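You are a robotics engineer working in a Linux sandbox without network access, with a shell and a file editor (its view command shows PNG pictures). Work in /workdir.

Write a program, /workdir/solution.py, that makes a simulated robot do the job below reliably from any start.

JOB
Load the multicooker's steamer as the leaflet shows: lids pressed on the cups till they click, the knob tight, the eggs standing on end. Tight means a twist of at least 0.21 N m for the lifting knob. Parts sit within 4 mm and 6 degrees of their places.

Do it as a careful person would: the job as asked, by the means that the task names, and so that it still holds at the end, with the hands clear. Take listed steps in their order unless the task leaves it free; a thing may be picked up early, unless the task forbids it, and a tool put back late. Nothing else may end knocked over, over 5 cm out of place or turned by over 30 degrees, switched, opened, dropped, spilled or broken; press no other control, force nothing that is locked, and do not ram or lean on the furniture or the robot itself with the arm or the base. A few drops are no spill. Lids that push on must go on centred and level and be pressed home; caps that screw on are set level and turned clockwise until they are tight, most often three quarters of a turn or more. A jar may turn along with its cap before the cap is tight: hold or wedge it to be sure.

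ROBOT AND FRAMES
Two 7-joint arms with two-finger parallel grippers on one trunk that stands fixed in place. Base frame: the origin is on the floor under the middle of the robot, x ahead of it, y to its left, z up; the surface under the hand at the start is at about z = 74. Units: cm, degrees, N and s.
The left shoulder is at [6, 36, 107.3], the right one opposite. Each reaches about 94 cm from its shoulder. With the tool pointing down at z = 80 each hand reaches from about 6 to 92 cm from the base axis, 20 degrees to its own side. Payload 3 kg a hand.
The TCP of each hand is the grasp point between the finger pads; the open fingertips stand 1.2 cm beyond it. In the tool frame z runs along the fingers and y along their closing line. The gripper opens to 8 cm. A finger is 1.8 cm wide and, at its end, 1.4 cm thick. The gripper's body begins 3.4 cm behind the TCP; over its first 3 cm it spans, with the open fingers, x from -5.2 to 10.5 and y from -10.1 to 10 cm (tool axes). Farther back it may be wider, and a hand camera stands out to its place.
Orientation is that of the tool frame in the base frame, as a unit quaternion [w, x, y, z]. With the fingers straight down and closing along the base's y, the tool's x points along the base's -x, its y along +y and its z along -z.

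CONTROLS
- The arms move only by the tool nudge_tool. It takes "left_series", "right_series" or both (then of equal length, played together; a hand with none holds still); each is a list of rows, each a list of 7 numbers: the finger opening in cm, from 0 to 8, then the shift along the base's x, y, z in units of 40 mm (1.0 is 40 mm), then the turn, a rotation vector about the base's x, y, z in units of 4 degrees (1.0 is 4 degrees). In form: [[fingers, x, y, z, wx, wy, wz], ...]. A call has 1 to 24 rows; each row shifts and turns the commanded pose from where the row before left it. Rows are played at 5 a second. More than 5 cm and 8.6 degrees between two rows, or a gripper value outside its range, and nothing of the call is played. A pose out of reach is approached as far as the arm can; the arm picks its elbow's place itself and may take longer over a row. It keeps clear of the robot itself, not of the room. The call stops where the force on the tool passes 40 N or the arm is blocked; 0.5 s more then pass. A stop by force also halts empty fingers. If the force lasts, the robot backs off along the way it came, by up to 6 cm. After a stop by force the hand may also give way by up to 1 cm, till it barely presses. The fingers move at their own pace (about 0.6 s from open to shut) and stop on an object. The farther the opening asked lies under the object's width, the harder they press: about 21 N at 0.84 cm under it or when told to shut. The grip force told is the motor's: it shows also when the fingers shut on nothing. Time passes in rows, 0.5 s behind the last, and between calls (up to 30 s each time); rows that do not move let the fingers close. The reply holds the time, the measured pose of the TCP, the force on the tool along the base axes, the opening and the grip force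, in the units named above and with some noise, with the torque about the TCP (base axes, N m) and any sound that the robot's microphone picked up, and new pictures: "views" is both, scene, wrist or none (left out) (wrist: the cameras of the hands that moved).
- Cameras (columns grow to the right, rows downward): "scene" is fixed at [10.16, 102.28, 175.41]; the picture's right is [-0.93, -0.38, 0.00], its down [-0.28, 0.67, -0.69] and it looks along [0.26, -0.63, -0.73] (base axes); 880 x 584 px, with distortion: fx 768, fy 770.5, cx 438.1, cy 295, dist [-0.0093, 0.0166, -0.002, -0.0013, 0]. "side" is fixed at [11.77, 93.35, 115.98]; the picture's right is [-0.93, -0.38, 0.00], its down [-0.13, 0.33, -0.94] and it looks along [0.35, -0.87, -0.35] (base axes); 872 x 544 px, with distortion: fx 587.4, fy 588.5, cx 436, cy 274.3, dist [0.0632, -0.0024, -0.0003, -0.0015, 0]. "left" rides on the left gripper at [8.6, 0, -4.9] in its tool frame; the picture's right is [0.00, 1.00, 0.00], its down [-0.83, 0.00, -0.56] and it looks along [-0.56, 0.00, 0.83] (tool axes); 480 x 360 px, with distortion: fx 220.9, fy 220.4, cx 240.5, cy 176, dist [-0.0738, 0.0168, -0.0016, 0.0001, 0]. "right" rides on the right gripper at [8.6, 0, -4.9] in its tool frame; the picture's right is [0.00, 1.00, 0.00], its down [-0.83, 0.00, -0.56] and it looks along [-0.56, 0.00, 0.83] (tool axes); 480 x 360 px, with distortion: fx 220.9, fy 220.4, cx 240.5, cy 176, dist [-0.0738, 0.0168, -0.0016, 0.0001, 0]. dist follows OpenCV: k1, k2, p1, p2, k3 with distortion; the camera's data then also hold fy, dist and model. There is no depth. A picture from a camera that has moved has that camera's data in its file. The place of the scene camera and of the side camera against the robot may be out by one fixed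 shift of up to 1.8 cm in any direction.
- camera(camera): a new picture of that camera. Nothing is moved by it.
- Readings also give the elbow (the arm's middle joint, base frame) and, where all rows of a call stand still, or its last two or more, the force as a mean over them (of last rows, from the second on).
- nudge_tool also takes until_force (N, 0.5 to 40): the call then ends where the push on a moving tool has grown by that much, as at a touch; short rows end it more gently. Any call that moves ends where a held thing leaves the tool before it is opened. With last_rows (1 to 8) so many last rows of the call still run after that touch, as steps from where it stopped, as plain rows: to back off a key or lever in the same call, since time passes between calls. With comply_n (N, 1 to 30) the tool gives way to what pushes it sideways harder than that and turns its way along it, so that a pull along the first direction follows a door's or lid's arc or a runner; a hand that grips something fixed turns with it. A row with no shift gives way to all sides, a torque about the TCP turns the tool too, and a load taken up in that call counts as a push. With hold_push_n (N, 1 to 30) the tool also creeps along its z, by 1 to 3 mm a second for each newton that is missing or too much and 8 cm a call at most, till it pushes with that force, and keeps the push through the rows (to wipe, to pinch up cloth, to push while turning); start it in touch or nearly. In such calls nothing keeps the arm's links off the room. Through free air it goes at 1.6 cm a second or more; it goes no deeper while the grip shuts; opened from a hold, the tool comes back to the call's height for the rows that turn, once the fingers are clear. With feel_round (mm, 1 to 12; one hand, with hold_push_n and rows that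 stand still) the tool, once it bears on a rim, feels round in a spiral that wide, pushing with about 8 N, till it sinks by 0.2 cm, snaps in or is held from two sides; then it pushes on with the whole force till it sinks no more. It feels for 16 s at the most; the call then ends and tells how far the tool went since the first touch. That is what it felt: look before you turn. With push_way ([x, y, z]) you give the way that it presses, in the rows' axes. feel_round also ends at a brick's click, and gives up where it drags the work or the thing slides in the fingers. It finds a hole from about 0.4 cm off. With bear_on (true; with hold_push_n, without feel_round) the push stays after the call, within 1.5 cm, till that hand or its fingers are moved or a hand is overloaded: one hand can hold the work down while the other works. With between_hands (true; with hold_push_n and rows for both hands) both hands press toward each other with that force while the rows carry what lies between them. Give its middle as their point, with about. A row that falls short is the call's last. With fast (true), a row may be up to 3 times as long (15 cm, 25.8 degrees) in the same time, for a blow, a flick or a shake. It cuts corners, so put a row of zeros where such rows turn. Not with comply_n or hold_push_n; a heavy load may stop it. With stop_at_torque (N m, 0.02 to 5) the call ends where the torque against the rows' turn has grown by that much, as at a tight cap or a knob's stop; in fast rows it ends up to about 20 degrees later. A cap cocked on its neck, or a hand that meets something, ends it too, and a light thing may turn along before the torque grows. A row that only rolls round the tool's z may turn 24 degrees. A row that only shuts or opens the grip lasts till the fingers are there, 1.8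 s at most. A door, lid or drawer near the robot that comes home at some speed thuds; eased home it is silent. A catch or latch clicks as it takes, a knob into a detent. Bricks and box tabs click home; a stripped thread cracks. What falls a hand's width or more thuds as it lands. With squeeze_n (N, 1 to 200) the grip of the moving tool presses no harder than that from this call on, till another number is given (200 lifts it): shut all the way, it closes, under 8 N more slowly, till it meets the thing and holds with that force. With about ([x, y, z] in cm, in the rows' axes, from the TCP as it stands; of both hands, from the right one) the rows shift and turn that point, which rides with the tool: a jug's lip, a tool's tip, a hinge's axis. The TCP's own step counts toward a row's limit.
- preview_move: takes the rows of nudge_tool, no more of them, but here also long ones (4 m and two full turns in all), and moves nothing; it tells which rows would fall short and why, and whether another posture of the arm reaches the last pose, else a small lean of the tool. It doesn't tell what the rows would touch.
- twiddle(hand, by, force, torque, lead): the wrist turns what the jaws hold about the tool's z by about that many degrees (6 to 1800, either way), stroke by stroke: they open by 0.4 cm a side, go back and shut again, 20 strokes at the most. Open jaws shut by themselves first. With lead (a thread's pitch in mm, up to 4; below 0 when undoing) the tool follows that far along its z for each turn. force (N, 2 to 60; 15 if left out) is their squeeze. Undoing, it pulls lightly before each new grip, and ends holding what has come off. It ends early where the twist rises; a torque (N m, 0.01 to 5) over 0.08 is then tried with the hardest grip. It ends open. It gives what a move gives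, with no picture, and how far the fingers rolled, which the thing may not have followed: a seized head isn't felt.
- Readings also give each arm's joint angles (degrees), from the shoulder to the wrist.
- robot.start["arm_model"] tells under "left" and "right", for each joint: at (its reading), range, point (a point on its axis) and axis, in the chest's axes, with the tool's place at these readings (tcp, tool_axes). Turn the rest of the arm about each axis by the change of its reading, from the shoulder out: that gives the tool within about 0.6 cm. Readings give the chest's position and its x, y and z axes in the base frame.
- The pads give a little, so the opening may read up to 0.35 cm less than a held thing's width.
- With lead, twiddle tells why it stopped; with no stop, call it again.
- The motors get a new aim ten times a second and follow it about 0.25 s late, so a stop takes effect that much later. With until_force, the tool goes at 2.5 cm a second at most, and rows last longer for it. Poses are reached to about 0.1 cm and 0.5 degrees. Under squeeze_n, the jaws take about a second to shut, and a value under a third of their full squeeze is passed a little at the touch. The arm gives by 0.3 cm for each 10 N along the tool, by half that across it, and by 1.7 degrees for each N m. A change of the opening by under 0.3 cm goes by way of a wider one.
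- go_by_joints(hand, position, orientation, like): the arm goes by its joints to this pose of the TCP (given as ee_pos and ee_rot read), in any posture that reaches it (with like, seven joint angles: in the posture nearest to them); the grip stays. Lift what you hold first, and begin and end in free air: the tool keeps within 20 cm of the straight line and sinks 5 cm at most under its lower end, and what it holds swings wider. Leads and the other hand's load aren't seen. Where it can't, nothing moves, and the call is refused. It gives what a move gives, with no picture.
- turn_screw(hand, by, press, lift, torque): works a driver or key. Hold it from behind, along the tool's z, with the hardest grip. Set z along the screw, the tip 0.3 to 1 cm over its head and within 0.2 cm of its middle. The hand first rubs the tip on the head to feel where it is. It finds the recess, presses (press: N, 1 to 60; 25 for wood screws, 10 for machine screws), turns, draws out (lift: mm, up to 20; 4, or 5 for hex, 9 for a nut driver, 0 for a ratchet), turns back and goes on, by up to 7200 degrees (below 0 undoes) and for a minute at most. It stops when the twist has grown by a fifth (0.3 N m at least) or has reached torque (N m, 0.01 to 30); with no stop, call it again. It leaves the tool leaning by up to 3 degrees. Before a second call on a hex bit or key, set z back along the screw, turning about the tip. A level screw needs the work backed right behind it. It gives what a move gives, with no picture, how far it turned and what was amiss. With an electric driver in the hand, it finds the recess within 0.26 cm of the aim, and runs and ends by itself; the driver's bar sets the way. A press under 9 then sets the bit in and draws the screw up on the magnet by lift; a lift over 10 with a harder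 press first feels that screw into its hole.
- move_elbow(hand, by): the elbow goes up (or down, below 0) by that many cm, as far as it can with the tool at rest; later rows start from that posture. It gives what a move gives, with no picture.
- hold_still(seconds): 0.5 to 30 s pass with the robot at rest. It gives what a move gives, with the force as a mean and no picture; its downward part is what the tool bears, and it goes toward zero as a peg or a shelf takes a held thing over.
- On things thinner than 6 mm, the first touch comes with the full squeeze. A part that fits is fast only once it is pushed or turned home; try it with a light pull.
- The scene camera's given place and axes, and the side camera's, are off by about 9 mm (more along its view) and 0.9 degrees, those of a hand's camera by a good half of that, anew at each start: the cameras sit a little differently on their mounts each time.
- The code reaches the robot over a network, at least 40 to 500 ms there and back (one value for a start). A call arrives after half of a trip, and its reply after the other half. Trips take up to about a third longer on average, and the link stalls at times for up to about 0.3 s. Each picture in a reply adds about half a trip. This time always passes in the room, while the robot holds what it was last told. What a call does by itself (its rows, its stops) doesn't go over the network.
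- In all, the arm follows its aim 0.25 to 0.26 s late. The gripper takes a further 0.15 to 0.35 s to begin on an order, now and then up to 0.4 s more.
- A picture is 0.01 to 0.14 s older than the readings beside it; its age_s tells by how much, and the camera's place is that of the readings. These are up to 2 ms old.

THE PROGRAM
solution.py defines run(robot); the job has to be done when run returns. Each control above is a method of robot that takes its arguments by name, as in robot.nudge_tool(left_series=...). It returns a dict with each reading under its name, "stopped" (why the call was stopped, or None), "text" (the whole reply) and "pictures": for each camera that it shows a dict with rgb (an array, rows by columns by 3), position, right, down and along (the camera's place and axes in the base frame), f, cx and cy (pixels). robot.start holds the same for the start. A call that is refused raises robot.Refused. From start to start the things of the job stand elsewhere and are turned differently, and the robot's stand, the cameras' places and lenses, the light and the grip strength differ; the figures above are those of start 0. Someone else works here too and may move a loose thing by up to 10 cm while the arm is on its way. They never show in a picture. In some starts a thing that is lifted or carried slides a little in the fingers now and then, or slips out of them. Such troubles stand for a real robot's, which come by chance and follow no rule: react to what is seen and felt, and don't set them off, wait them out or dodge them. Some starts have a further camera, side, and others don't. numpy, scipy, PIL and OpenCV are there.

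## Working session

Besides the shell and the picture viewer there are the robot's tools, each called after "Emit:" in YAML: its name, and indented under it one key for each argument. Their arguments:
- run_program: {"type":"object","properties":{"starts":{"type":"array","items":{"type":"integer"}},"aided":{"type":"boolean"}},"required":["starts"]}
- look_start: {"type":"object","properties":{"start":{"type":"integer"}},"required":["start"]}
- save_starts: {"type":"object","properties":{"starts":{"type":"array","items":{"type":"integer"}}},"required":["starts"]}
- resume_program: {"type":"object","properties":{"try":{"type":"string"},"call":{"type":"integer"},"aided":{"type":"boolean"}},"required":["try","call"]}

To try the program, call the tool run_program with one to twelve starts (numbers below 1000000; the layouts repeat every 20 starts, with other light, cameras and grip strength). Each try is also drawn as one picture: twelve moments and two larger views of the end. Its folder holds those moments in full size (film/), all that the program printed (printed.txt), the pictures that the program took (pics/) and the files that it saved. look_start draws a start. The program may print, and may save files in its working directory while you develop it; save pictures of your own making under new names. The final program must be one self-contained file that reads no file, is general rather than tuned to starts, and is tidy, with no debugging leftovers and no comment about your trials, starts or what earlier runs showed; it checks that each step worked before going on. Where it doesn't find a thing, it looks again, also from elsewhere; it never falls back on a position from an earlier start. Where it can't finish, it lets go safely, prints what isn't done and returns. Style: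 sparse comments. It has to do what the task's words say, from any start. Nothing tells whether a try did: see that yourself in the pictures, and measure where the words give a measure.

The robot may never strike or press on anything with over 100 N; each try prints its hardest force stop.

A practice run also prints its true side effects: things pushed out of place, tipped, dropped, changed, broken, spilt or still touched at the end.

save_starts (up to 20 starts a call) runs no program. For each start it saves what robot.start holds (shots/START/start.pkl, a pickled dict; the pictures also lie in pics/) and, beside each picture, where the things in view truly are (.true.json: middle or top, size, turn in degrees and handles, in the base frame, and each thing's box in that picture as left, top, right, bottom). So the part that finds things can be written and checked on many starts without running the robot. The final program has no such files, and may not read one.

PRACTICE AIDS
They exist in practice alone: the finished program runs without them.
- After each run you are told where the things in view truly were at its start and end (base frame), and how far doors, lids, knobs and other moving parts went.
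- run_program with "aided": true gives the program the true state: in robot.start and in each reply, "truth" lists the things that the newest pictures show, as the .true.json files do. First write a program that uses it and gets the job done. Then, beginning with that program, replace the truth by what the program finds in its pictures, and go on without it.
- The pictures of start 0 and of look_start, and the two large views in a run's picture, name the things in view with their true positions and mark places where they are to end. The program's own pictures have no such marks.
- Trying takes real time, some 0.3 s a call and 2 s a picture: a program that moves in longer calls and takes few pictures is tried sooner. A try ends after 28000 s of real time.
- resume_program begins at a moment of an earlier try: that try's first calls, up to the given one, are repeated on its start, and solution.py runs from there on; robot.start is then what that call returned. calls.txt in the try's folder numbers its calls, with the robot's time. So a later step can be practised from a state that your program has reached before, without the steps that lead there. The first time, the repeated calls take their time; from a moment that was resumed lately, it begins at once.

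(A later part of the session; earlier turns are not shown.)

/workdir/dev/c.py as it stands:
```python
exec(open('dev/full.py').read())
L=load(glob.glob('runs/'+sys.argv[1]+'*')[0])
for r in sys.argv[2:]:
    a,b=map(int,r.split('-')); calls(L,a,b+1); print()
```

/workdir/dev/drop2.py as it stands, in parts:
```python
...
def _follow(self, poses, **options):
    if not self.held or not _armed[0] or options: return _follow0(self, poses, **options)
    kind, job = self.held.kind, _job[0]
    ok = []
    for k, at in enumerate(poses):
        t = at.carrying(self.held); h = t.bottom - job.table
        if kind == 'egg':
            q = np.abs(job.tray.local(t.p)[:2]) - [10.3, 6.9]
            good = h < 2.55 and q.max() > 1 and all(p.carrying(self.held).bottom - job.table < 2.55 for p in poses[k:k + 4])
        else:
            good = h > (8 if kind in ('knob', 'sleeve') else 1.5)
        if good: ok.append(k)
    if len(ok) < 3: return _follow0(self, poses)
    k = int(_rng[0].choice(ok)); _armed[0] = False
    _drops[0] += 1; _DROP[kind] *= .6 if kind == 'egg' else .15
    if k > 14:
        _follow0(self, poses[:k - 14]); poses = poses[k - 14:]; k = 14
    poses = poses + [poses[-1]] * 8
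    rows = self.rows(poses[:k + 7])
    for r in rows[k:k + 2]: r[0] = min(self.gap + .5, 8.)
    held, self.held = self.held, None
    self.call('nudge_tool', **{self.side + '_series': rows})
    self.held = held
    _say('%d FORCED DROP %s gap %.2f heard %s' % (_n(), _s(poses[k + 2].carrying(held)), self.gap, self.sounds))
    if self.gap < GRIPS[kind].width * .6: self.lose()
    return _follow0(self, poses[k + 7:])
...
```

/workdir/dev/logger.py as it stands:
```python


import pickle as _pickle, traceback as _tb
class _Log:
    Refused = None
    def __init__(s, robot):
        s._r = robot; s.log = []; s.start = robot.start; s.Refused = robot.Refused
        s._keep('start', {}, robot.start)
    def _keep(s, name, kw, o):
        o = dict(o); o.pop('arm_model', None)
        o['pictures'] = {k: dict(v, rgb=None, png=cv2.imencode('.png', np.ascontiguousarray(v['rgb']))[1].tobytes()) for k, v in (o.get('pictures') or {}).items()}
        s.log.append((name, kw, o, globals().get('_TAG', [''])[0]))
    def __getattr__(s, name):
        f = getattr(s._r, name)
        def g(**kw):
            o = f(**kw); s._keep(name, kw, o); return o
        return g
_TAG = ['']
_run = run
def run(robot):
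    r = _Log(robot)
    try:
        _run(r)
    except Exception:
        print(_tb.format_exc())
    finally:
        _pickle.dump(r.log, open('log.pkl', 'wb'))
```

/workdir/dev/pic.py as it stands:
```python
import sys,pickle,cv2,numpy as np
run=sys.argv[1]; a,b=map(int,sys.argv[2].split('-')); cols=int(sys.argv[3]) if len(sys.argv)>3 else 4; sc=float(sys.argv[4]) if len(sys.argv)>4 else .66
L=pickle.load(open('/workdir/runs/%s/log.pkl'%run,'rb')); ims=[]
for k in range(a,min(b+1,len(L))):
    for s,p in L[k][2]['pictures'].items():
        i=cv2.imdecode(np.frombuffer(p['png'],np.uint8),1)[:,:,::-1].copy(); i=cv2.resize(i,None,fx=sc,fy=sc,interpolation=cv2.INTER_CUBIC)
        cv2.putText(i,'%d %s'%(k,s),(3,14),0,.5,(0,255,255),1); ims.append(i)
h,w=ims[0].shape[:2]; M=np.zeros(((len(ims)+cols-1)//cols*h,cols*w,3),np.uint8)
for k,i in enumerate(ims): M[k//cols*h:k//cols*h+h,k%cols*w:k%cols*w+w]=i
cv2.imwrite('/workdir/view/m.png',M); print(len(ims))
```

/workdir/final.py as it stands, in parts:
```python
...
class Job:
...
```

Emit:
run_program:
  starts: [137,138]
  aided: true

```text
start 137: the program ran to its end; ended at 830 s after 256 calls; force stops 0; side effects: none; picture: runs/034_start137/film.png
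truly, at the start (base frame, cm): steamer base middle [54.3, 10.0, 79.7], turned -90.0 degrees; pudding cup middle [38.8, 20.4, 76.1], turned -115.0 degrees; pudding cup middle [42.6, 43.9, 76.1], turned 28.0 degrees; pudding cup middle [46.8, 24.8, 76.1], turned -97.0 degrees; pudding cup middle [41.9, 35.5, 76.1], turned -82.0 degrees; spacer sleeve middle [59.0, 44.5, 77.4], turned -132.0 degrees; egg rack middle [61.6, 30.7, 75.0], turned -5.0 degrees; brown egg middle [57.6, -6.2, 77.5], turned -85.0 degrees; brown egg middle [58.2, -13.0, 77.5], turned -85.0 degrees; brown egg middle [58.8, -19.7, 77.5], turned -85.0 degrees; brown egg middle [64.4, -5.6, 77.5], turned -85.0 degrees; brown egg middle [65.0, -12.4, 77.5], turned -85.0 degrees; brown egg middle [76.5, -23.8, 76.8], turned -138.0 degrees; cup lid middle [37.2, -8.0, 75.1], turned -79.0 degrees; cup lid middle [38.4, -20.6, 75.1], turned -99.0 degrees; cup lid middle [40.1, 8.0, 75.1], turned -97.0 degrees
truly, at the end (base frame, cm): steamer base middle [53.9, 10.0, 79.7], turned -92.0 degrees; pudding cup middle [58.0, 13.9, 76.5], turned -60.0 degrees; pudding cup middle [42.6, 43.9, 76.1], turned 28.0 degrees; pudding cup middle [57.8, 5.8, 76.5], turned -149.0 degrees; pudding cup middle [41.9, 35.5, 76.1], turned -82.0 degrees; spacer sleeve middle [59.0, 44.5, 77.4], turned -132.0 degrees; egg rack middle [61.6, 30.7, 75.0], turned -5.0 degrees; brown egg middle [57.6, -6.2, 77.5], turned -85.0 degrees; brown egg middle [58.2, -13.0, 77.5], turned -85.0 degrees; brown egg middle [58.8, -19.7, 77.5], turned -85.0 degrees; brown egg middle [64.4, -5.6, 77.5], turned -85.0 degrees; brown egg middle [65.0, -12.4, 77.5], turned -85.0 degrees; brown egg middle [76.5, -23.8, 76.8], turned -138.0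 degrees; cup lid middle [37.2, -8.0, 75.1], turned -79.0 degrees; cup lid middle [38.4, -20.6, 75.1], turned -99.0 degrees; cup lid middle [40.1, 8.0, 75.1], turned -97.0 degrees
Trying again: the cup slipped out of the fingers.
Not done: 1 rack(s) not in place, 2 cup(s) not in place, 4 lid(s) not in place, 6 egg(s) not in place, 1 sleeve(s) not in place.

start 138: the program ran to its end; ended at 870 s after 233 calls; force stops 0; side effects: none; picture: runs/034_start138/film.png
truly, at the start (base frame, cm): steamer base middle [63.4, 4.9, 79.7], turned -171.0 degrees; pudding cup middle [43.6, 17.9, 76.1], turned -123.0 degrees; pudding cup middle [38.7, 37.8, 76.1], turned -12.0 degrees; pudding cup middle [45.5, -6.9, 76.1], turned -90.0 degrees; pudding cup middle [45.6, 29.4, 76.1], turned 165.0 degrees; spacer sleeve middle [50.2, 46.3, 77.4], turned -118.0 degrees; egg rack middle [65.7, 34.1, 75.0], turned -63.0 degrees; brown egg middle [63.2, -20.2, 77.5], turned -96.0 degrees; brown egg middle [62.5, -26.9, 77.5], turned -96.0 degrees; brown egg middle [61.8, -33.7, 77.5], turned -96.0 degrees; brown egg middle [70.0, -20.9, 77.5], turned -96.0 degrees; brown egg middle [69.3, -27.6, 77.5], turned -96.0 degrees; brown egg middle [68.6, -34.4, 77.5], turned -96.0 degrees; cup lid middle [37.5, -12.6, 75.1], turned -34.0 degrees; cup lid middle [39.2, -21.7, 75.1], turned -87.0 degrees; cup lid middle [50.3, -16.0, 75.1], turned -45.0 degrees
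truly, at the end (base frame, cm): steamer base middle [63.3, 4.8, 79.7], turned -174.0 degrees; pudding cup middle [66.9, 9.1, 76.5], turned -175.0 degrees; pudding cup middle [38.7, 37.8, 76.1], turned -12.0 degrees; pudding cup middle [67.7, 1.3, 76.5], turned -84.0 degrees; pudding cup middle [45.6, 29.4, 76.1], turned 165.0 degrees; spacer sleeve middle [50.2, 46.3, 77.4], turned -118.0 degrees; egg rack middle [65.7, 34.1, 75.0], turned -63.0 degrees; brown egg middle [63.2, -20.2, 77.5], turned -96.0 degrees; brown egg middle [62.5, -26.9, 77.5], turned -96.0 degrees; brown egg middle [61.8, -33.7, 77.5], turned -96.0 degrees; brown egg middle [70.0, -20.9, 77.5], turned -96.0 degrees; brown egg middle [69.3, -27.6, 77.5], turned -96.0 degrees; brown egg middle [68.6, -34.4, 77.5], turned -96.0 degrees; cup lid middle [37.5, -12.6, 75.1], turned -34.0 degrees; cup lid middle [39.2, -21.7, 75.1], turned -87.0 degrees; cup lid middle [50.3, -16.0, 75.1], turned -45.0 degrees
Not done: 1 rack(s) not in place, 2 cup(s) not in place, 4 lid(s) not in place, 6 egg(s) not in place, 1 sleeve(s) not in place.
```

```bash
cd /workdir; for s in 137 138; do sed -n '/TURN/,$p' runs/034_start$s/trace.txt | grep -vE "unwind|examine|follow_base|locate" | cut -c1-150; done
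```

```text
TURN 70 Plan(0.8 right knob grasp<45 -38 78 y90 p-20> release<45 -38 77 y90 p50>)
 103 spot -> knob[45.26 -37.58 74.01] s0.65
107 pick -> knob[1.33 -0.01 3.59] t159.8 gap 3.10
111 search knob, [ 45.31 -39.01  76.07]
TURN 158 Plan(4.1 right knob grasp<45 -38 76 y90 p-30> release<46 -39 76 y0 p54>)
 138 spot -> knob[45.20 -41.37 74.82] t74.4 s0.59 cpu14
143 pick -> knob[3.56 -0.01 -0.82] t76.4 gap 3.07 cpu15
149 search knob, [ 45.22 -39.25  77.43]
NOW knob[46.38 -39.05 78.45] t179.4 s0.65
163 install knob 431s
 164 route -> Plan(51.7 right knob grasp<46 -39 76 y0 p45> release<39 20 76 y-1 p-23>)
  172 spot -> knob[46.41 -39.02 78.46] t179.6 s0.72 cpu10
 177 pick -> knob[1.83 0.00 -1.81] t45.5 gap 3.10 cpu10
 177 set_down right, knob[36.70 20.40 76.98] t112.0
  181 check_grip -> knob[1.82 0.00 -1.85] t45.4
  184 seat -> True off[0.06 0.05 0.01]  M0.02
 187 route -> Plan(52.4 right knob grasp<40 20 76 y0 p0> release<47 -38 76 y0 p-0>)
  195 spot -> knob[34.89 20.13 74.83] t75.6 s0.53 cpu10
 195 pick -> False gap 5.22 cpu11
 199 route -> Plan(8.7 left knob grasp<38 20 76 y-0 p51> release<47 25 78 y-100 p-25>)
  208 spot -> knob[34.90 20.12 74.79] t73.9 s0.60 cpu11
 213 pick -> knob[1.54 -0.04 3.41] t155.6 gap 3.09 cpu12
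 213 set_down left, knob[46.72 24.81 74.01]
  217 check_grip -> knob[1.57 -0.04 3.43] t155.6
  222 seat -> True off[-0.03 0.09 0.07]  M-0.01
 228 route -> Plan(0.1 left knob grasp<47 25 78 y-30 p0> release<54 10 88 y-40 p0>)
  230 spot -> knob[46.71 24.98 74.01] s0.44
 235 pick -> knob[-0.04 -0.01 3.67] t179.7 gap 3.14
 239 check_grip -> knob[-0.03 -0.01 3.60] t179.7
  250 twiddle -> [(None, 1040.0), (None, 900.0), ('the twist at the wrist rose to the torque asked for', 149.0)]
 252 screw_on -> True off[-0.30 -0.06 0.23]  M-0.16
255 finish 
TURN 70 Plan(1.1 right knob grasp<46 -41 78 y90 p-20> release<46 -41 77 y90 p50>)
 77 spot -> knob[45.64 -41.49 74.09] s0.56
81 pick -> knob[1.28 0.00 3.55] t160.2 gap 3.10
85 search knob, [ 45.68 -42.8   76.15]
TURN 158 Plan(4.1 right knob grasp<46 -42 76 y89 p-30> release<46 -43 76 y0 p53>)
 116 spot -> knob[45.62 -45.09 74.77] t73.2 s0.57 cpu11
120 pick -> knob[3.58 0.01 -0.91] t75.0 gap 3.09 cpu12
126 search knob, [ 45.64 -42.97  77.52]
NOW knob[47.38 -42.78 78.50] t179.0 s0.65
140 install knob 430s
 141 route -> Plan(51.1 right knob grasp<47 -43 76 y0 p45> release<46 -7 76 y-46 p-22>)
  149 spot -> knob[47.41 -42.80 78.48] t179.7 s0.70 cpu8
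 153 pick -> knob[1.91 -0.01 -1.82] t45.9 gap 3.07 cpu8
 153 set_down right, knob[44.05 -5.39 77.06] t112.0
  157 check_grip -> knob[1.91 -0.01 -1.86] t45.7
  160 seat -> True off[0.03 0.07 0.01]  M0.01
 165 route -> Plan(50.8 left knob grasp<46 -8 76 y-45 p0> release<45 17 76 y-45 p0>)
  177 spot -> knob[42.74 -4.01 74.75] t72.9 s0.54 cpu11
 177 pick -> False gap 5.23 cpu12
 178 route -> Plan(9.2 left knob grasp<45 -6 76 y-44 p43> release<45 -7 78 y-120 p-30>)
  187 spot -> knob[42.69 -4.01 74.76] t72.7 s0.60 cpu9
 191 pick -> knob[1.85 0.02 3.15] t150.2 gap 3.11 cpu10
 191 set_down left, knob[45.49 -6.83 74.09]
  194 check_grip -> knob[1.87 0.02 3.17] t150.2
  197 seat -> True off[0.04 0.07 -0.02]  M-0.01
 203 route -> Plan(0.1 right knob grasp<45 -7 78 y50 p0> release<63 5 88 y49 p0>)
  205 spot -> knob[45.47 -6.71 74.09] s0.47
 209 pick -> knob[0.11 -0.01 3.64] t179.5 gap 3.08
 213 check_grip -> knob[0.15 -0.01 3.81] t179.5
  217 feel_round -> stopped in row 3 (right hand): it sank and bears again, or is held from two sides; the commanded pose is now the measured one
  226 twiddle -> [(None, 960.0), (None, 900.0), ('the twist at the wrist rose to the torque asked for', 209.0)]
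 228 screw_on -> True off[-0.16 -0.23 0.17]  M-0.11
231 finish 
```

```bash
cd /workdir; sed -e "s/^_DROP = .*/_DROP = {'cup': .4, 'lid': .4, 'sleeve': .6, 'rack': .3, 'knob': .8, 'egg': 0}/" -e "s/good = h > (8 if kind in ('knob', 'sleeve') else 1.5)/good = h > (6 if kind in ('knob', 'sleeve') else 2.5) and (kind not in ('cup', 'lid') or norm((t.p - job.base.p)[:2]) < 14)/" dev/drop2.py > dev/drop3.py; cat >> dev/drop3.py <<'EOF'
_places0 = Job.places
Job.places = lambda self: [p for p in _places0(self) if p.kind != 'egg']
EOF
cat final.py dev/logger.py dev/trace.py dev/drop3.py > solution.py; python3 -m py_compile solution.py
```

```text
(no output)
```

Emit:
run_program:
  starts: [140,142,145,146,148,151,153,154]
  aided: true

```text
start 140: the program ran to its end; ended at 1289 s after 408 calls; force stops 0; side effects: none; picture: runs/035_start140/film.png
truly, at the start (base frame, cm): steamer base middle [49.8, 4.1, 79.7], turned -41.0 degrees; pudding cup middle [29.7, 19.4, 76.1], turned 39.0 degrees; pudding cup middle [35.5, 52.2, 76.1], turned -6.0 degrees; pudding cup middle [32.2, 40.8, 76.1], turned 28.0 degrees; pudding cup middle [37.1, 30.2, 76.1], turned -125.0 degrees; spacer sleeve middle [54.5, 47.1, 77.4], turned 78.0 degrees; egg rack middle [52.5, 33.6, 75.0], turned -91.0 degrees; brown egg middle [45.6, -18.7, 77.5], turned -91.0 degrees; brown egg middle [45.5, -25.5, 77.5], turned -91.0 degrees; brown egg middle [45.4, -32.3, 77.5], turned -91.0 degrees; brown egg middle [52.4, -18.8, 77.5], turned -91.0 degrees; brown egg middle [52.3, -25.6, 77.5], turned -91.0 degrees; brown egg middle [52.2, -32.4, 77.5], turned -91.0 degrees; cup lid middle [26.5, -12.5, 75.1], turned -19.0 degrees; cup lid middle [28.9, -22.5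, 75.1], turned -120.0 degrees; cup lid middle [29.5, 4.5, 75.1], turned 147.0 degrees
truly, at the end (base frame, cm): steamer base middle [50.9, 4.3, 79.7], turned -39.0 degrees; pudding cup middle [56.5, 4.9, 76.5], turned -36.0 degrees; pudding cup middle [50.3, 9.9, 76.5], turned -75.0 degrees; pudding cup middle [45.3, 3.8, 76.5], turned -112.0 degrees; pudding cup middle [51.4, -1.2, 76.5], turned 136.0 degrees; spacer sleeve middle [50.9, 4.3, 79.0], turned 65.0 degrees; egg rack middle [50.9, 4.3, 83.4], turned -99.0 degrees; brown egg middle [45.6, -18.7, 77.5], turned -91.0 degrees; brown egg middle [45.5, -25.5, 77.5], turned -91.0 degrees; brown egg middle [45.4, -32.3, 77.5], turned -91.0 degrees; brown egg middle [52.4, -18.8, 77.5], turned -91.0 degrees; brown egg middle [52.3, -25.6, 77.5], turned -91.0 degrees; brown egg middle [52.2, -32.4, 77.5], turned -91.0 degrees; cup lid middle [51.4, -1.2, 79.2], turned 2.0 degrees; cup lid middle [45.3, 3.8, 79.2], turned -69.0 degrees; cup lid middle [56.5, 4.9, 79.2], turned 107.0 degrees
Trying again: the cup slipped out of the fingers.
Trying again: the lid slipped out of the fingers.
Trying again: the sleeve slipped out of the fingers.
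Trying again: the rack slipped out of the fingers.
Trying again: the knob slipped out of the fingers.
Not done: 6 egg(s) not in place.

start 142: the program ran to its end; ended at 1421 s after 429 calls; force stops 0; side effects: none; picture: runs/035_start142/film.png
truly, at the start (base frame, cm): steamer base middle [49.6, 5.9, 79.7], turned -90.0 degrees; pudding cup middle [40.8, 47.6, 76.1], turned 49.0 degrees; pudding cup middle [31.9, 32.6, 76.1], turned 89.0 degrees; pudding cup middle [33.5, 7.9, 76.1], turned 120.0 degrees; pudding cup middle [33.0, 20.3, 76.1], turned -86.0 degrees; spacer sleeve middle [52.0, 19.3, 77.4], turned 33.0 degrees; egg rack middle [57.5, 38.9, 75.0], turned 81.0 degrees; brown egg middle [52.9, -17.7, 77.5], turned -59.0 degrees; brown egg middle [56.3, -23.5, 77.5], turned -59.0 degrees; brown egg middle [59.8, -29.4, 77.5], turned -59.0 degrees; brown egg middle [58.7, -14.2, 77.5], turned -59.0 degrees; brown egg middle [62.2, -20.1, 77.5], turned -59.0 degrees; brown egg middle [65.7, -25.9, 77.5], turned -59.0 degrees; cup lid middle [29.3, -3.8, 75.1], turned -139.0 degrees; cup lid middle [32.3, -16.2, 75.1], turned -72.0 degrees; cup lid middle [40.7, -9.5, 75.1], turned 0.0 degrees
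truly, at the end (base frame, cm): steamer base middle [51.9, 6.1, 79.7], turned -57.0 degrees; pudding cup middle [46.5, 7.3, 76.5], turned 62.0 degrees; pudding cup middle [50.6, 0.7, 76.5], turned 31.0 degrees; pudding cup middle [53.1, 11.6, 76.5], turned 164.0 degrees; pudding cup middle [57.4, 4.9, 76.5], turned -104.0 degrees; spacer sleeve middle [51.9, 6.1, 79.0], turned 63.0 degrees; egg rack middle [51.9, 6.1, 83.4], turned 57.0 degrees; brown egg middle [52.9, -17.7, 77.5], turned -59.0 degrees; brown egg middle [56.3, -23.5, 77.5], turned -59.0 degrees; brown egg middle [59.8, -29.4, 77.5], turned -59.0 degrees; brown egg middle [58.7, -14.2, 77.5], turned -59.0 degrees; brown egg middle [62.2, -20.1, 77.5], turned -59.0 degrees; brown egg middle [65.7, -25.9, 77.5], turned -59.0 degrees; cup lid middle [57.4, 4.9, 79.2], turned -57.0 degrees; cup lid middle [50.6, 0.7, 79.2], turned -80.0 degrees; cup lid middle [53.1, 11.6, 79.2], turned 58.0 degrees
Trying again: the cup slipped out of the fingers.
Trying again: the lid slipped out of the fingers.
Trying again: the knob slipped out of the fingers.
Trying again: the knob was not gripped.
Trying again: the knob was not where it had been.
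Giving up: the knob could not be put in its place.
Not done: 6 egg(s) not in place, 1 knob(s) not in place, knob not tight.

start 145: the program ran to its end; ended at 1208 s after 390 calls; force stops 0; side effects: none; picture: runs/035_start145/film.png
truly, at the start (base frame, cm): steamer base middle [48.5, 4.7, 79.7], turned -91.0 degrees; pudding cup middle [36.0, 30.1, 76.1], turned 168.0 degrees; pudding cup middle [28.0, 39.1, 76.1], turned 100.0 degrees; pudding cup middle [28.4, 12.9, 76.1], turned 49.0 degrees; pudding cup middle [29.5, 51.4, 76.1], turned -142.0 degrees; spacer sleeve middle [27.1, 27.0, 77.4], turned 93.0 degrees; egg rack middle [51.9, 41.6, 75.0], turned 104.0 degrees; brown egg middle [53.7, -11.5, 77.5], turned -91.0 degrees; brown egg middle [53.5, -18.3, 77.5], turned -91.0 degrees; brown egg middle [53.4, -25.1, 77.5], turned -91.0 degrees; brown egg middle [60.5, -11.6, 77.5], turned -91.0 degrees; brown egg middle [60.3, -18.4, 77.5], turned -91.0 degrees; brown egg middle [57.4, -36.4, 76.8], turned 58.0 degrees; cup lid middle [28.5, -3.1, 75.1], turned -99.0 degrees; cup lid middle [28.9, -20.6, 75.1], turned 95.0 degrees; cup lid middle [33.4, -11.6, 75.1], turned -75.0 degrees
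truly, at the end (base frame, cm): steamer base middle [48.4, 4.6, 79.7], turned -91.0 degrees; pudding cup middle [52.3, 0.6, 76.5], turned 96.0 degrees; pudding cup middle [44.3, 0.7, 76.5], turned -28.0 degrees; pudding cup middle [52.4, 8.5, 76.5], turned 44.0 degrees; pudding cup middle [44.6, 8.6, 76.5], turned 7.0 degrees; spacer sleeve middle [48.4, 4.6, 79.0], turned 60.0 degrees; egg rack middle [48.4, 4.6, 83.4], turned 89.0 degrees; brown egg middle [53.7, -11.5, 77.5], turned -91.0 degrees; brown egg middle [53.5, -18.3, 77.5], turned -91.0 degrees; brown egg middle [53.4, -25.1, 77.5], turned -91.0 degrees; brown egg middle [60.5, -11.6, 77.5], turned -91.0 degrees; brown egg middle [60.3, -18.4, 77.5], turned -91.0 degrees; brown egg middle [57.4, -36.4, 76.8], turned 58.0 degrees; cup lid middle [52.4, 8.5, 79.2], turned -101.0 degrees; cup lid middle [44.3, 0.7, 79.2], turned 64.0 degrees; cup lid middle [52.3, 0.6, 79.2], turned -115.0 degrees
Trying again: the cup slipped out of the fingers.
Trying again: the lid slipped out of the fingers.
Trying again: the sleeve slipped out of the fingers.
Trying again: the rack slipped out of the fingers.
Trying again: the knob slipped out of the fingers.
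Not done: 6 egg(s) not in place.

start 146: the program ran to its end; ended at 1044 s after 346 calls; force stops 0; side effects: none; picture: runs/035_start146/film.png
truly, at the start (base frame, cm): steamer base middle [60.2, 15.6, 79.7], turned -129.0 degrees; pudding cup middle [45.6, 33.3, 76.1], turned -94.0 degrees; pudding cup middle [37.2, 27.4, 76.1], turned 76.0 degrees; pudding cup middle [41.8, 14.9, 76.1], turned 55.0 degrees; pudding cup middle [37.3, 49.8, 76.1], turned -88.0 degrees; spacer sleeve middle [48.2, 44.9, 77.4], turned -113.0 degrees; egg rack middle [62.7, 44.9, 75.0], turned 13.0 degrees; brown egg middle [57.9, -9.2, 77.5], turned -90.0 degrees; brown egg middle [57.9, -16.0, 77.5], turned -90.0 degrees; brown egg middle [57.9, -22.8, 77.5], turned -90.0 degrees; brown egg middle [64.7, -9.2, 77.5], turned -90.0 degrees; brown egg middle [64.7, -16.0, 77.5], turned -90.0 degrees; brown egg middle [76.8, -26.2, 76.8], turned -111.0 degrees; cup lid middle [48.2, -6.4, 75.1], turned -110.0 degrees; cup lid middle [38.0, -11.8, 75.1], turned -63.0 degrees; cup lid middle [34.9, -1.6, 75.1], turned -102.0 degrees
truly, at the end (base frame, cm): steamer base middle [60.2, 15.7, 79.7], turned -129.0 degrees; pudding cup middle [60.8, 10.2, 76.5], turned 167.0 degrees; pudding cup middle [59.6, 21.3, 76.5], turned 57.0 degrees; pudding cup middle [65.7, 16.3, 76.5], turned 76.0 degrees; pudding cup middle [54.6, 15.0, 76.5], turned -128.0 degrees; spacer sleeve middle [60.2, 15.7, 79.0], turned -151.0 degrees; egg rack middle [60.1, 15.7, 83.4], turned -9.0 degrees; brown egg middle [57.9, -9.2, 77.5], turned -90.0 degrees; brown egg middle [57.9, -16.0, 77.5], turned -90.0 degrees; brown egg middle [57.9, -22.8, 77.5], turned -90.0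 degrees; brown egg middle [64.7, -9.2, 77.5], turned -90.0 degrees; brown egg middle [64.7, -16.0, 77.5], turned -90.0 degrees; brown egg middle [76.8, -26.2, 76.8], turned -111.0 degrees; cup lid middle [65.7, 16.3, 79.2], turned -79.0 degrees; cup lid middle [59.6, 21.3, 79.2], turned -41.0 degrees; cup lid middle [60.8, 10.2, 79.2], turned -100.0 degrees
Trying again: the cup slipped out of the fingers.
Trying again: the lid slipped out of the fingers.
Trying again: the knob slipped out of the fingers.
Not done: 6 egg(s) not in place.

start 148: the program ran to its end; ended at 757 s after 296 calls; force stops 0; side effects: none; picture: runs/035_start148/film.png
truly, at the start (base frame, cm): steamer base middle [54.7, 2.8, 79.7], turned 0.0 degrees; pudding cup middle [38.6, -4.6, 76.1], turned 162.0 degrees; pudding cup middle [30.7, 26.0, 76.1], turned -43.0 degrees; pudding cup middle [34.6, 35.1, 76.1], turned 94.0 degrees; pudding cup middle [41.0, 19.8, 76.1], turned 148.0 degrees; spacer sleeve middle [45.5, 48.3, 77.4], turned 124.0 degrees; egg rack middle [59.2, 33.2, 75.0], turned -159.0 degrees; brown egg middle [54.9, -13.4, 77.5], turned -116.0 degrees; brown egg middle [51.9, -19.5, 77.5], turned -116.0 degrees; brown egg middle [48.9, -25.6, 77.5], turned -116.0 degrees; brown egg middle [61.0, -16.4, 77.5], turned -116.0 degrees; brown egg middle [58.0, -22.5, 77.5], turned -116.0 degrees; brown egg middle [47.7, -38.3, 76.8], turned -11.0 degrees; cup lid middle [29.2, -5.3, 75.1], turned 172.0 degrees; cup lid middle [28.9, -23.9, 75.1], turned -127.0 degrees; cup lid middle [34.6, -13.7, 75.1], turned -78.0 degrees
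truly, at the end (base frame, cm): steamer base middle [54.7, 2.8, 79.7], turned 0.0 degrees; pudding cup middle [58.6, -1.1, 76.5], turned -158.0 degrees; pudding cup middle [50.7, -1.2, 76.5], turned -133.0 degrees; pudding cup middle [50.7, 6.7, 76.5], turned -166.0 degrees; pudding cup middle [58.5, 6.8, 76.5], turned 89.0 degrees; spacer sleeve middle [45.5, 48.3, 77.4], turned 124.0 degrees; egg rack middle [59.2, 33.2, 75.0], turned -159.0 degrees; brown egg middle [54.9, -13.4, 77.5], turned -116.0 degrees; brown egg middle [51.9, -19.5, 77.5], turned -116.0 degrees; brown egg middle [48.9, -25.6, 77.5], turned -116.0 degrees; brown egg middle [61.0, -16.4, 77.5], turned -116.0 degrees; brown egg middle [58.0, -22.5, 77.5], turned -116.0 degrees; brown egg middle [47.7, -38.3, 76.8], turned -11.0 degrees; cup lid middle [58.5, 6.8, 79.2], turned 177.0 degrees; cup lid middle [49.1, 6.8, 79.7], turned -57.0 degrees; cup lid middle [58.6, -1.1, 79.2], turned -28.0 degrees
Trying again: the cup slipped out of the fingers.
Trying again: the lid slipped out of the fingers.
Trying again: the lid slipped out of the fingers.
Giving up: the lid could not be put in its place.
Not done: 1 rack(s) not in place, 1 lid(s) not in place, 6 egg(s) not in place, 1 sleeve(s) not in place, 1 knob(s) not in place, knob not tight.

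start 151: the program ran to its end; ended at 1292 s after 436 calls; force stops 0; side effects: none; picture: runs/035_start151/film.png
truly, at the start (base frame, cm): steamer base middle [52.1, 5.5, 79.7], turned 142.0 degrees; pudding cup middle [24.7, 18.3, 76.1], turned 74.0 degrees; pudding cup middle [28.0, 34.7, 76.1], turned 17.0 degrees; pudding cup middle [32.9, 13.4, 76.1], turned 10.0 degrees; pudding cup middle [35.9, 51.7, 76.1], turned 21.0 degrees; spacer sleeve middle [45.6, 42.2, 77.4], turned -76.0 degrees; egg rack middle [63.1, 31.3, 75.0], turned 12.0 degrees; brown egg middle [47.9, -14.2, 77.5], turned -90.0 degrees; brown egg middle [47.9, -21.0, 77.5], turned -90.0 degrees; brown egg middle [47.9, -27.8, 77.5], turned -90.0 degrees; brown egg middle [54.7, -14.2, 77.5], turned -90.0 degrees; brown egg middle [54.7, -21.0, 77.5], turned -90.0 degrees; brown egg middle [44.6, -34.6, 76.8], turned 167.0 degrees; cup lid middle [36.9, -13.0, 75.1], turned -97.0 degrees; cup lid middle [27.0, -20.0, 75.1], turned -69.0 degrees; cup lid middle [34.2, 5.2, 75.1], turned -110.0 degrees
truly, at the end (base frame, cm): steamer base middle [52.1, 5.4, 79.7], turned 142.0 degrees; pudding cup middle [52.7, -0.1, 76.5], turned 55.0 degrees; pudding cup middle [46.5, 4.7, 76.5], turned -103.0 degrees; pudding cup middle [57.6, 6.2, 76.5], turned 26.0 degrees; pudding cup middle [51.4, 11.0, 76.5], turned -47.0 degrees; egg rack middle [52.1, 5.4, 83.4], turned -38.0 degrees; brown egg middle [47.9, -14.2, 77.5], turned -90.0 degrees; brown egg middle [47.9, -21.0, 77.5], turned -90.0 degrees; brown egg middle [47.9, -27.8, 77.5], turned -90.0 degrees; brown egg middle [54.7, -14.2, 77.5], turned -90.0 degrees; brown egg middle [54.7, -21.0, 77.5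], turned -90.0 degrees; brown egg middle [44.6, -34.6, 76.8], turned 167.0 degrees; cup lid middle [52.7, -0.1, 79.2], turned -106.0 degrees; cup lid middle [46.5, 4.7, 79.2], turned -17.0 degrees; cup lid middle [57.6, 6.2, 79.2], turned -77.0 degrees; cup lid middle [51.4, 11.0, 79.2], turned -45.0 degrees
Trying again: the cup is not between the fingers.
Trying again: the cup slipped out of the fingers.
Trying again: the cup is not between the fingers.
Trying again: the lid slipped out of the fingers.
Trying again: the knob slipped out of the fingers.
Not done: 6 egg(s) not in place.

start 153: the program ran to its end; ended at 1369 s after 434 calls; force stops 0; side effects: none; picture: runs/035_start153/film.png
truly, at the start (base frame, cm): steamer base middle [33.5, -7.4, 79.7], turned -93.0 degrees; pudding cup middle [31.8, 11.9, 76.1], turned -87.0 degrees; pudding cup middle [42.8, 38.9, 76.1], turned -9.0 degrees; pudding cup middle [24.6, 23.5, 76.1], turned -7.0 degrees; pudding cup middle [34.9, 20.6, 76.1], turned -128.0 degrees; spacer sleeve middle [24.8, 6.4, 77.4], turned 110.0 degrees; egg rack middle [57.7, 18.8, 75.0], turned -172.0 degrees; brown egg middle [50.5, -12.9, 77.5], turned -69.0 degrees; brown egg middle [52.9, -19.2, 77.5], turned -69.0 degrees; brown egg middle [55.2, -25.6, 77.5], turned -69.0 degrees; brown egg middle [56.8, -10.5, 77.5], turned -69.0 degrees; brown egg middle [59.2, -16.8, 77.5], turned -69.0 degrees; brown egg middle [61.6, -23.2, 77.5], turned -69.0 degrees; cup lid middle [27.3, -22.1, 75.1], turned -77.0 degrees; cup lid middle [27.0, -33.0, 75.1], turned -90.0 degrees; cup lid middle [39.1, -22.6, 75.1], turned -146.0 degrees
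truly, at the end (base frame, cm): steamer base middle [33.5, -7.3, 79.7], turned -93.0 degrees; pudding cup middle [37.6, -3.6, 76.5], turned -92.0 degrees; pudding cup middle [29.3, -11.0, 76.5], turned -132.0 degrees; pudding cup middle [29.7, -3.2, 76.5], turned 30.0 degrees; pudding cup middle [37.2, -11.4, 76.5], turned -151.0 degrees; spacer sleeve middle [33.5, -7.4, 79.0], turned 106.0 degrees; egg rack middle [33.5, -7.3, 83.4], turned 147.0 degrees; brown egg middle [50.5, -12.9, 77.5], turned -69.0 degrees; brown egg middle [52.9, -19.2, 77.5], turned -69.0 degrees; brown egg middle [55.2, -25.6, 77.5], turned -69.0 degrees; brown egg middle [56.8, -10.5, 77.5], turned -69.0 degrees; brown egg middle [59.2, -16.8, 77.5], turned -69.0 degrees; brown egg middle [61.6, -23.2, 77.5], turned -69.0 degrees; cup lid middle [37.2, -11.4, 79.2], turned -68.0 degrees; cup lid middle [29.3, -11.0, 79.2], turned -143.0 degrees; cup lid middle [37.6, -3.6, 79.2], turned -129.0 degrees
Trying again: the cup slipped out of the fingers.
Trying again: the lid slipped out of the fingers.
Trying again: the knob slipped out of the fingers.
Trying again: the knob was not where it had been.
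Not done: 6 egg(s) not in place.

start 154: the program ran to its end; ended at 886 s after 305 calls; force stops 0; side effects: none; picture: runs/035_start154/film.png
truly, at the start (base frame, cm): steamer base middle [53.5, 6.4, 79.7], turned 90.0 degrees; pudding cup middle [32.4, 19.7, 76.1], turned 4.0 degrees; pudding cup middle [35.2, 6.7, 76.1], turned 43.0 degrees; pudding cup middle [44.8, 39.9, 76.1], turned -72.0 degrees; pudding cup middle [48.2, 22.8, 76.1], turned -98.0 degrees; spacer sleeve middle [35.6, 31.2, 77.4], turned -15.0 degrees; egg rack middle [62.8, 30.9, 75.0], turned -83.0 degrees; brown egg middle [54.2, -22.9, 77.5], turned -68.0 degrees; brown egg middle [56.8, -29.2, 77.5], turned -68.0 degrees; brown egg middle [59.4, -35.5, 77.5], turned -68.0 degrees; brown egg middle [60.5, -20.4, 77.5], turned -68.0 degrees; brown egg middle [63.1, -26.7, 77.5], turned -68.0 degrees; brown egg middle [65.7, -33.0, 77.5], turned -68.0 degrees; cup lid middle [41.0, -14.8, 75.1], turned 130.0 degrees; cup lid middle [31.6, -17.8, 75.1], turned -99.0 degrees; cup lid middle [31.1, -4.5, 75.1], turned 168.0 degrees
truly, at the end (base frame, cm): steamer base middle [53.4, 6.4, 79.7], turned 90.0 degrees; pudding cup middle [49.3, 2.4, 76.5], turned 14.0 degrees; pudding cup middle [57.3, 2.5, 76.5], turned 42.0 degrees; pudding cup middle [49.4, 10.4, 76.5], turned -82.0 degrees; pudding cup middle [57.3, 10.3, 76.5], turned 18.0 degrees; spacer sleeve middle [53.4, 6.4, 79.0], turned -46.0 degrees; egg rack middle [53.4, 6.4, 83.4], turned -90.0 degrees; brown egg middle [54.2, -22.9, 77.5], turned -68.0 degrees; brown egg middle [56.8, -29.2, 77.5], turned -68.0 degrees; brown egg middle [59.4, -35.5, 77.5], turned -68.0 degrees;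 brown egg middle [60.5, -20.4, 77.5], turned -68.0 degrees; brown egg middle [63.1, -26.7, 77.5], turned -68.0 degrees; brown egg middle [65.7, -33.0, 77.5], turned -68.0 degrees; cup lid middle [57.3, 10.3, 79.2], turned 160.0 degrees; cup lid middle [49.4, 10.4, 79.2], turned -39.0 degrees; cup lid middle [57.3, 2.5, 79.2], turned -143.0 degrees
Trying again: the cup slipped out of the fingers.
Not done: 6 egg(s) not in place.
```

```bash
cd /workdir; F='s/ -> / /; s/^ +//; s/([[ s-])0\./\1./g'; echo == 142; grep -E "find_base|FORCED|calibrate|follow_base -> False" runs/035_start142/trace.txt | sed -E "$F" | cut -c1-110; sed -n '/FORCED DROP knob/,$p' runs/035_start142/trace.txt | grep -vE "unwind" | sed -E "$F" | cut -c1-140 | head -40; echo == 148; awk '/FORCED DROP lid/{c++} c>=1' runs/035_start148/trace.txt | grep -vE "unwind|follow_base -> True" | sed -E "$F" | cut -c1-140 | tail -42
```

```text
== 142
17 find_base 
50 calibrate None base[49.58 5.95 74.02] y89.9 ERR[-.02 .05 .02] T0 y-.1 [-.02 -.13 -1.25 -.37  .02 -.23] [-.1
117 FORCED DROP cup[45.64 1.98 78.12] gap .08 heard 
145 FORCED DROP lid[53.53 9.89 86.01] gap .01 heard thud
276 follow_base False s.71 ERR[-.00 .04 .02] T0 y-.1
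287 FORCED DROP knob[49.60 5.94 87.92] gap .00 heard 
287 FORCED DROP knob[49.60 5.94 87.92] gap .00 heard 
287 search knob, [49.65  5.94 90.15]
293 locate knob x0  cpu37
293 examine 2v knob[49.52 5.92 85.04] t0.9 s.58 off[-.05 -.01 .62]
299 locate knob x0  cpu13
300 route Plan(0.1 left knob grasp<50 6 89 y-42 p1> release<50 6 88 y-40 p0>)
308 locate knob x0  cpu19
308 spot knob[49.52 6.00 85.06] t1.4 s.62 cpu19
314 twiddle [('the grip shut on nothing', -281.0)]
316 pick RAISED Mishap('the knob was not gripped')
319 route Plan(0.1 left knob grasp<50 6 89 y-46 p1> release<50 6 88 y-40 p0>)
327 locate knob x0  cpu23
327 locate knob x0 
327 search knob, [49.55  5.96 87.27]
333 locate knob x0  cpu38
333 examine 2v knob[49.60 5.83 85.03] t0.5 s.05 off[.02 -.11 .61]
336 locate knob x0  cpu71
336 examine 3v knob[49.62 5.84 84.98] t0.7 s.06 off[.03 -.07 .56]
341 locate knob x0 
341 locate knob x1 knob[29.55 32.70 75.29] t81.0 s.42 cpu152
353 locate knob x0  cpu3
360 locate knob x0  cpu3
360 locate knob x0  cpu180
360 spot RAISED Mishap('the knob was not where it had been')
360 review 
364 locate knob x0 
364 locate knob x0  cpu157
364 search knob, [49.6   5.94 74.02]
371 locate knob x2 knob[55.77 3.26 77.05] t87.7 s.46 cpu43
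371 examine 2v knob[49.64 5.91 85.22] t0.5 s.01 off[.03 -.04 .80]
377 locate knob x0  cpu14
388 locate knob x0  cpu15
392 locate knob x2 knob[52.73 10.78 75.73] t93.8 s.46 cpu79
392 examine 3v knob[49.64 5.96 85.18] t0.5 s.02 off[.02 .02 .76]
398 locate knob x0  cpu12
404 locate knob x0 
404 locate knob x0  cpu163
409 locate knob x0  cpu3
409 locate knob x2 knob[52.12 6.73 83.15] t5.9 s.43 cpu190
419 locate knob x0 
== 148
252 FORCED DROP lid[49.62 6.73 81.12] gap .02 heard 
254 search lid, [50.73  6.82 82.41]
260 locate lid x0 
260 examine 2v lid[50.45 6.74 78.02] t0.6 s.24 off[-.21 .05 -.03] ERR[1.36 -.07 -.53] T0
263 locate lid x0 
263 examine 3v lid[50.46 6.74 78.01] t0.7 s.26 off[-.20 .05 -.03] ERR[1.37 -.06 -.54] T0
268 locate lid x0 
268 locate lid x0 
273 locate lid x0 
273 locate lid x0 
273 search lid, [54.66  2.72 73.95]
280 locate lid x0 
280 examine 2v lid[50.55 6.89 78.06] t0.2 s.20 off[-.12 .20 .01] ERR[1.45 .09 -.49] T0
283 locate lid x0 
283 examine 3v lid[50.55 6.88 78.06] t0.2 s.22 off[-.12 .19 .01] ERR[1.45 .08 -.49] T0
288 locate lid x0 
288 locate lid x0 
293 locate lid x0 
293 locate lid x0 
293 install RAISED Mishap('the lid could not be put in its place')
293 finish 
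```

```bash
cd /workdir; python3 dev/c.py 035_start142 308-319 | cut -c1-230; python3 dev/pic.py 035_start142 299-336 4 .62
```

```text
308 747s nudge l 1 g5.2 [0. 0. 0.] {'views': 'wrist'} -> [49.62  6.03 95.76] y-41.2 gap 5.2 F [0.15 0.16 0.45]  
309 768s nudge l 4 g5.2 [-0.06 -0.13 -3.  ] {'until_force': 8} -> [49.49  5.84 92.77] y-41.7 gap 5.2 F [0.5 0.4 0.2]  
310 771s nudge l 11 g5.2 [ 0.08  0.08 -4.01] {'until_force': 5} -> [49.59  5.92 88.78] y-41.7 gap 5.2 F [-0.1  0.7 -0.1]  
311 772s nudge l 1 g5.2 [0. 0. 0.] {'views': 'wrist'} -> [49.6   5.93 88.79] y-41.7 gap 5.2 F [-0.06 -0.09 -0.05]  
312 816s twidd l 1 g0.0 [0 0 0] {'by': -1080, 'force': 15, 'lead': -1.0} -> [48.41  5.42 88.72] y40.2 gap 0.0 F [-0.23 -0.42  0.1 ] the grip shut on nothing 
313 818s nudge l 1 g4.8 [0. 0. 0.] {} -> [48.4   5.41 88.73] y40.2 gap 4.8 F [-0.1   0.03 -0.14]  
314 821s nudge l 12 g4.8 [0. 0. 0.] {} -> [48.25  5.62 88.65] y-41.6 gap 4.8 F [-5.5  5.6  0.4]  
315 823s nudge l 2 g0.0 [0. 0. 0.] {'squeeze_n': 200} -> [48.44  5.43 88.7 ] y-41.7 gap 0.01 F [-1.87  1.75  0.38]  
316 824s nudge l 2 g5.2 [0. 0. 0.] {'squeeze_n': 200} -> [48.19  5.57 88.66] y-41.5 gap 5.15 F [-5.01  2.35  0.63]  
317 825s nudge l 2 g5.2 [0. 0. 0.] {'squeeze_n': 200} -> [48.2   5.57 88.66] y-41.5 gap 5.15 F [-6.82  3.87  0.15]  
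318 827s nudge l 5 g5.2 [0. 0. 7.] {} -> [48.46  5.37 95.71] y-41.9 gap 5.23 F [-0.8 -0.2 -0.7]  
319 preview_move every row is in reach

11
```

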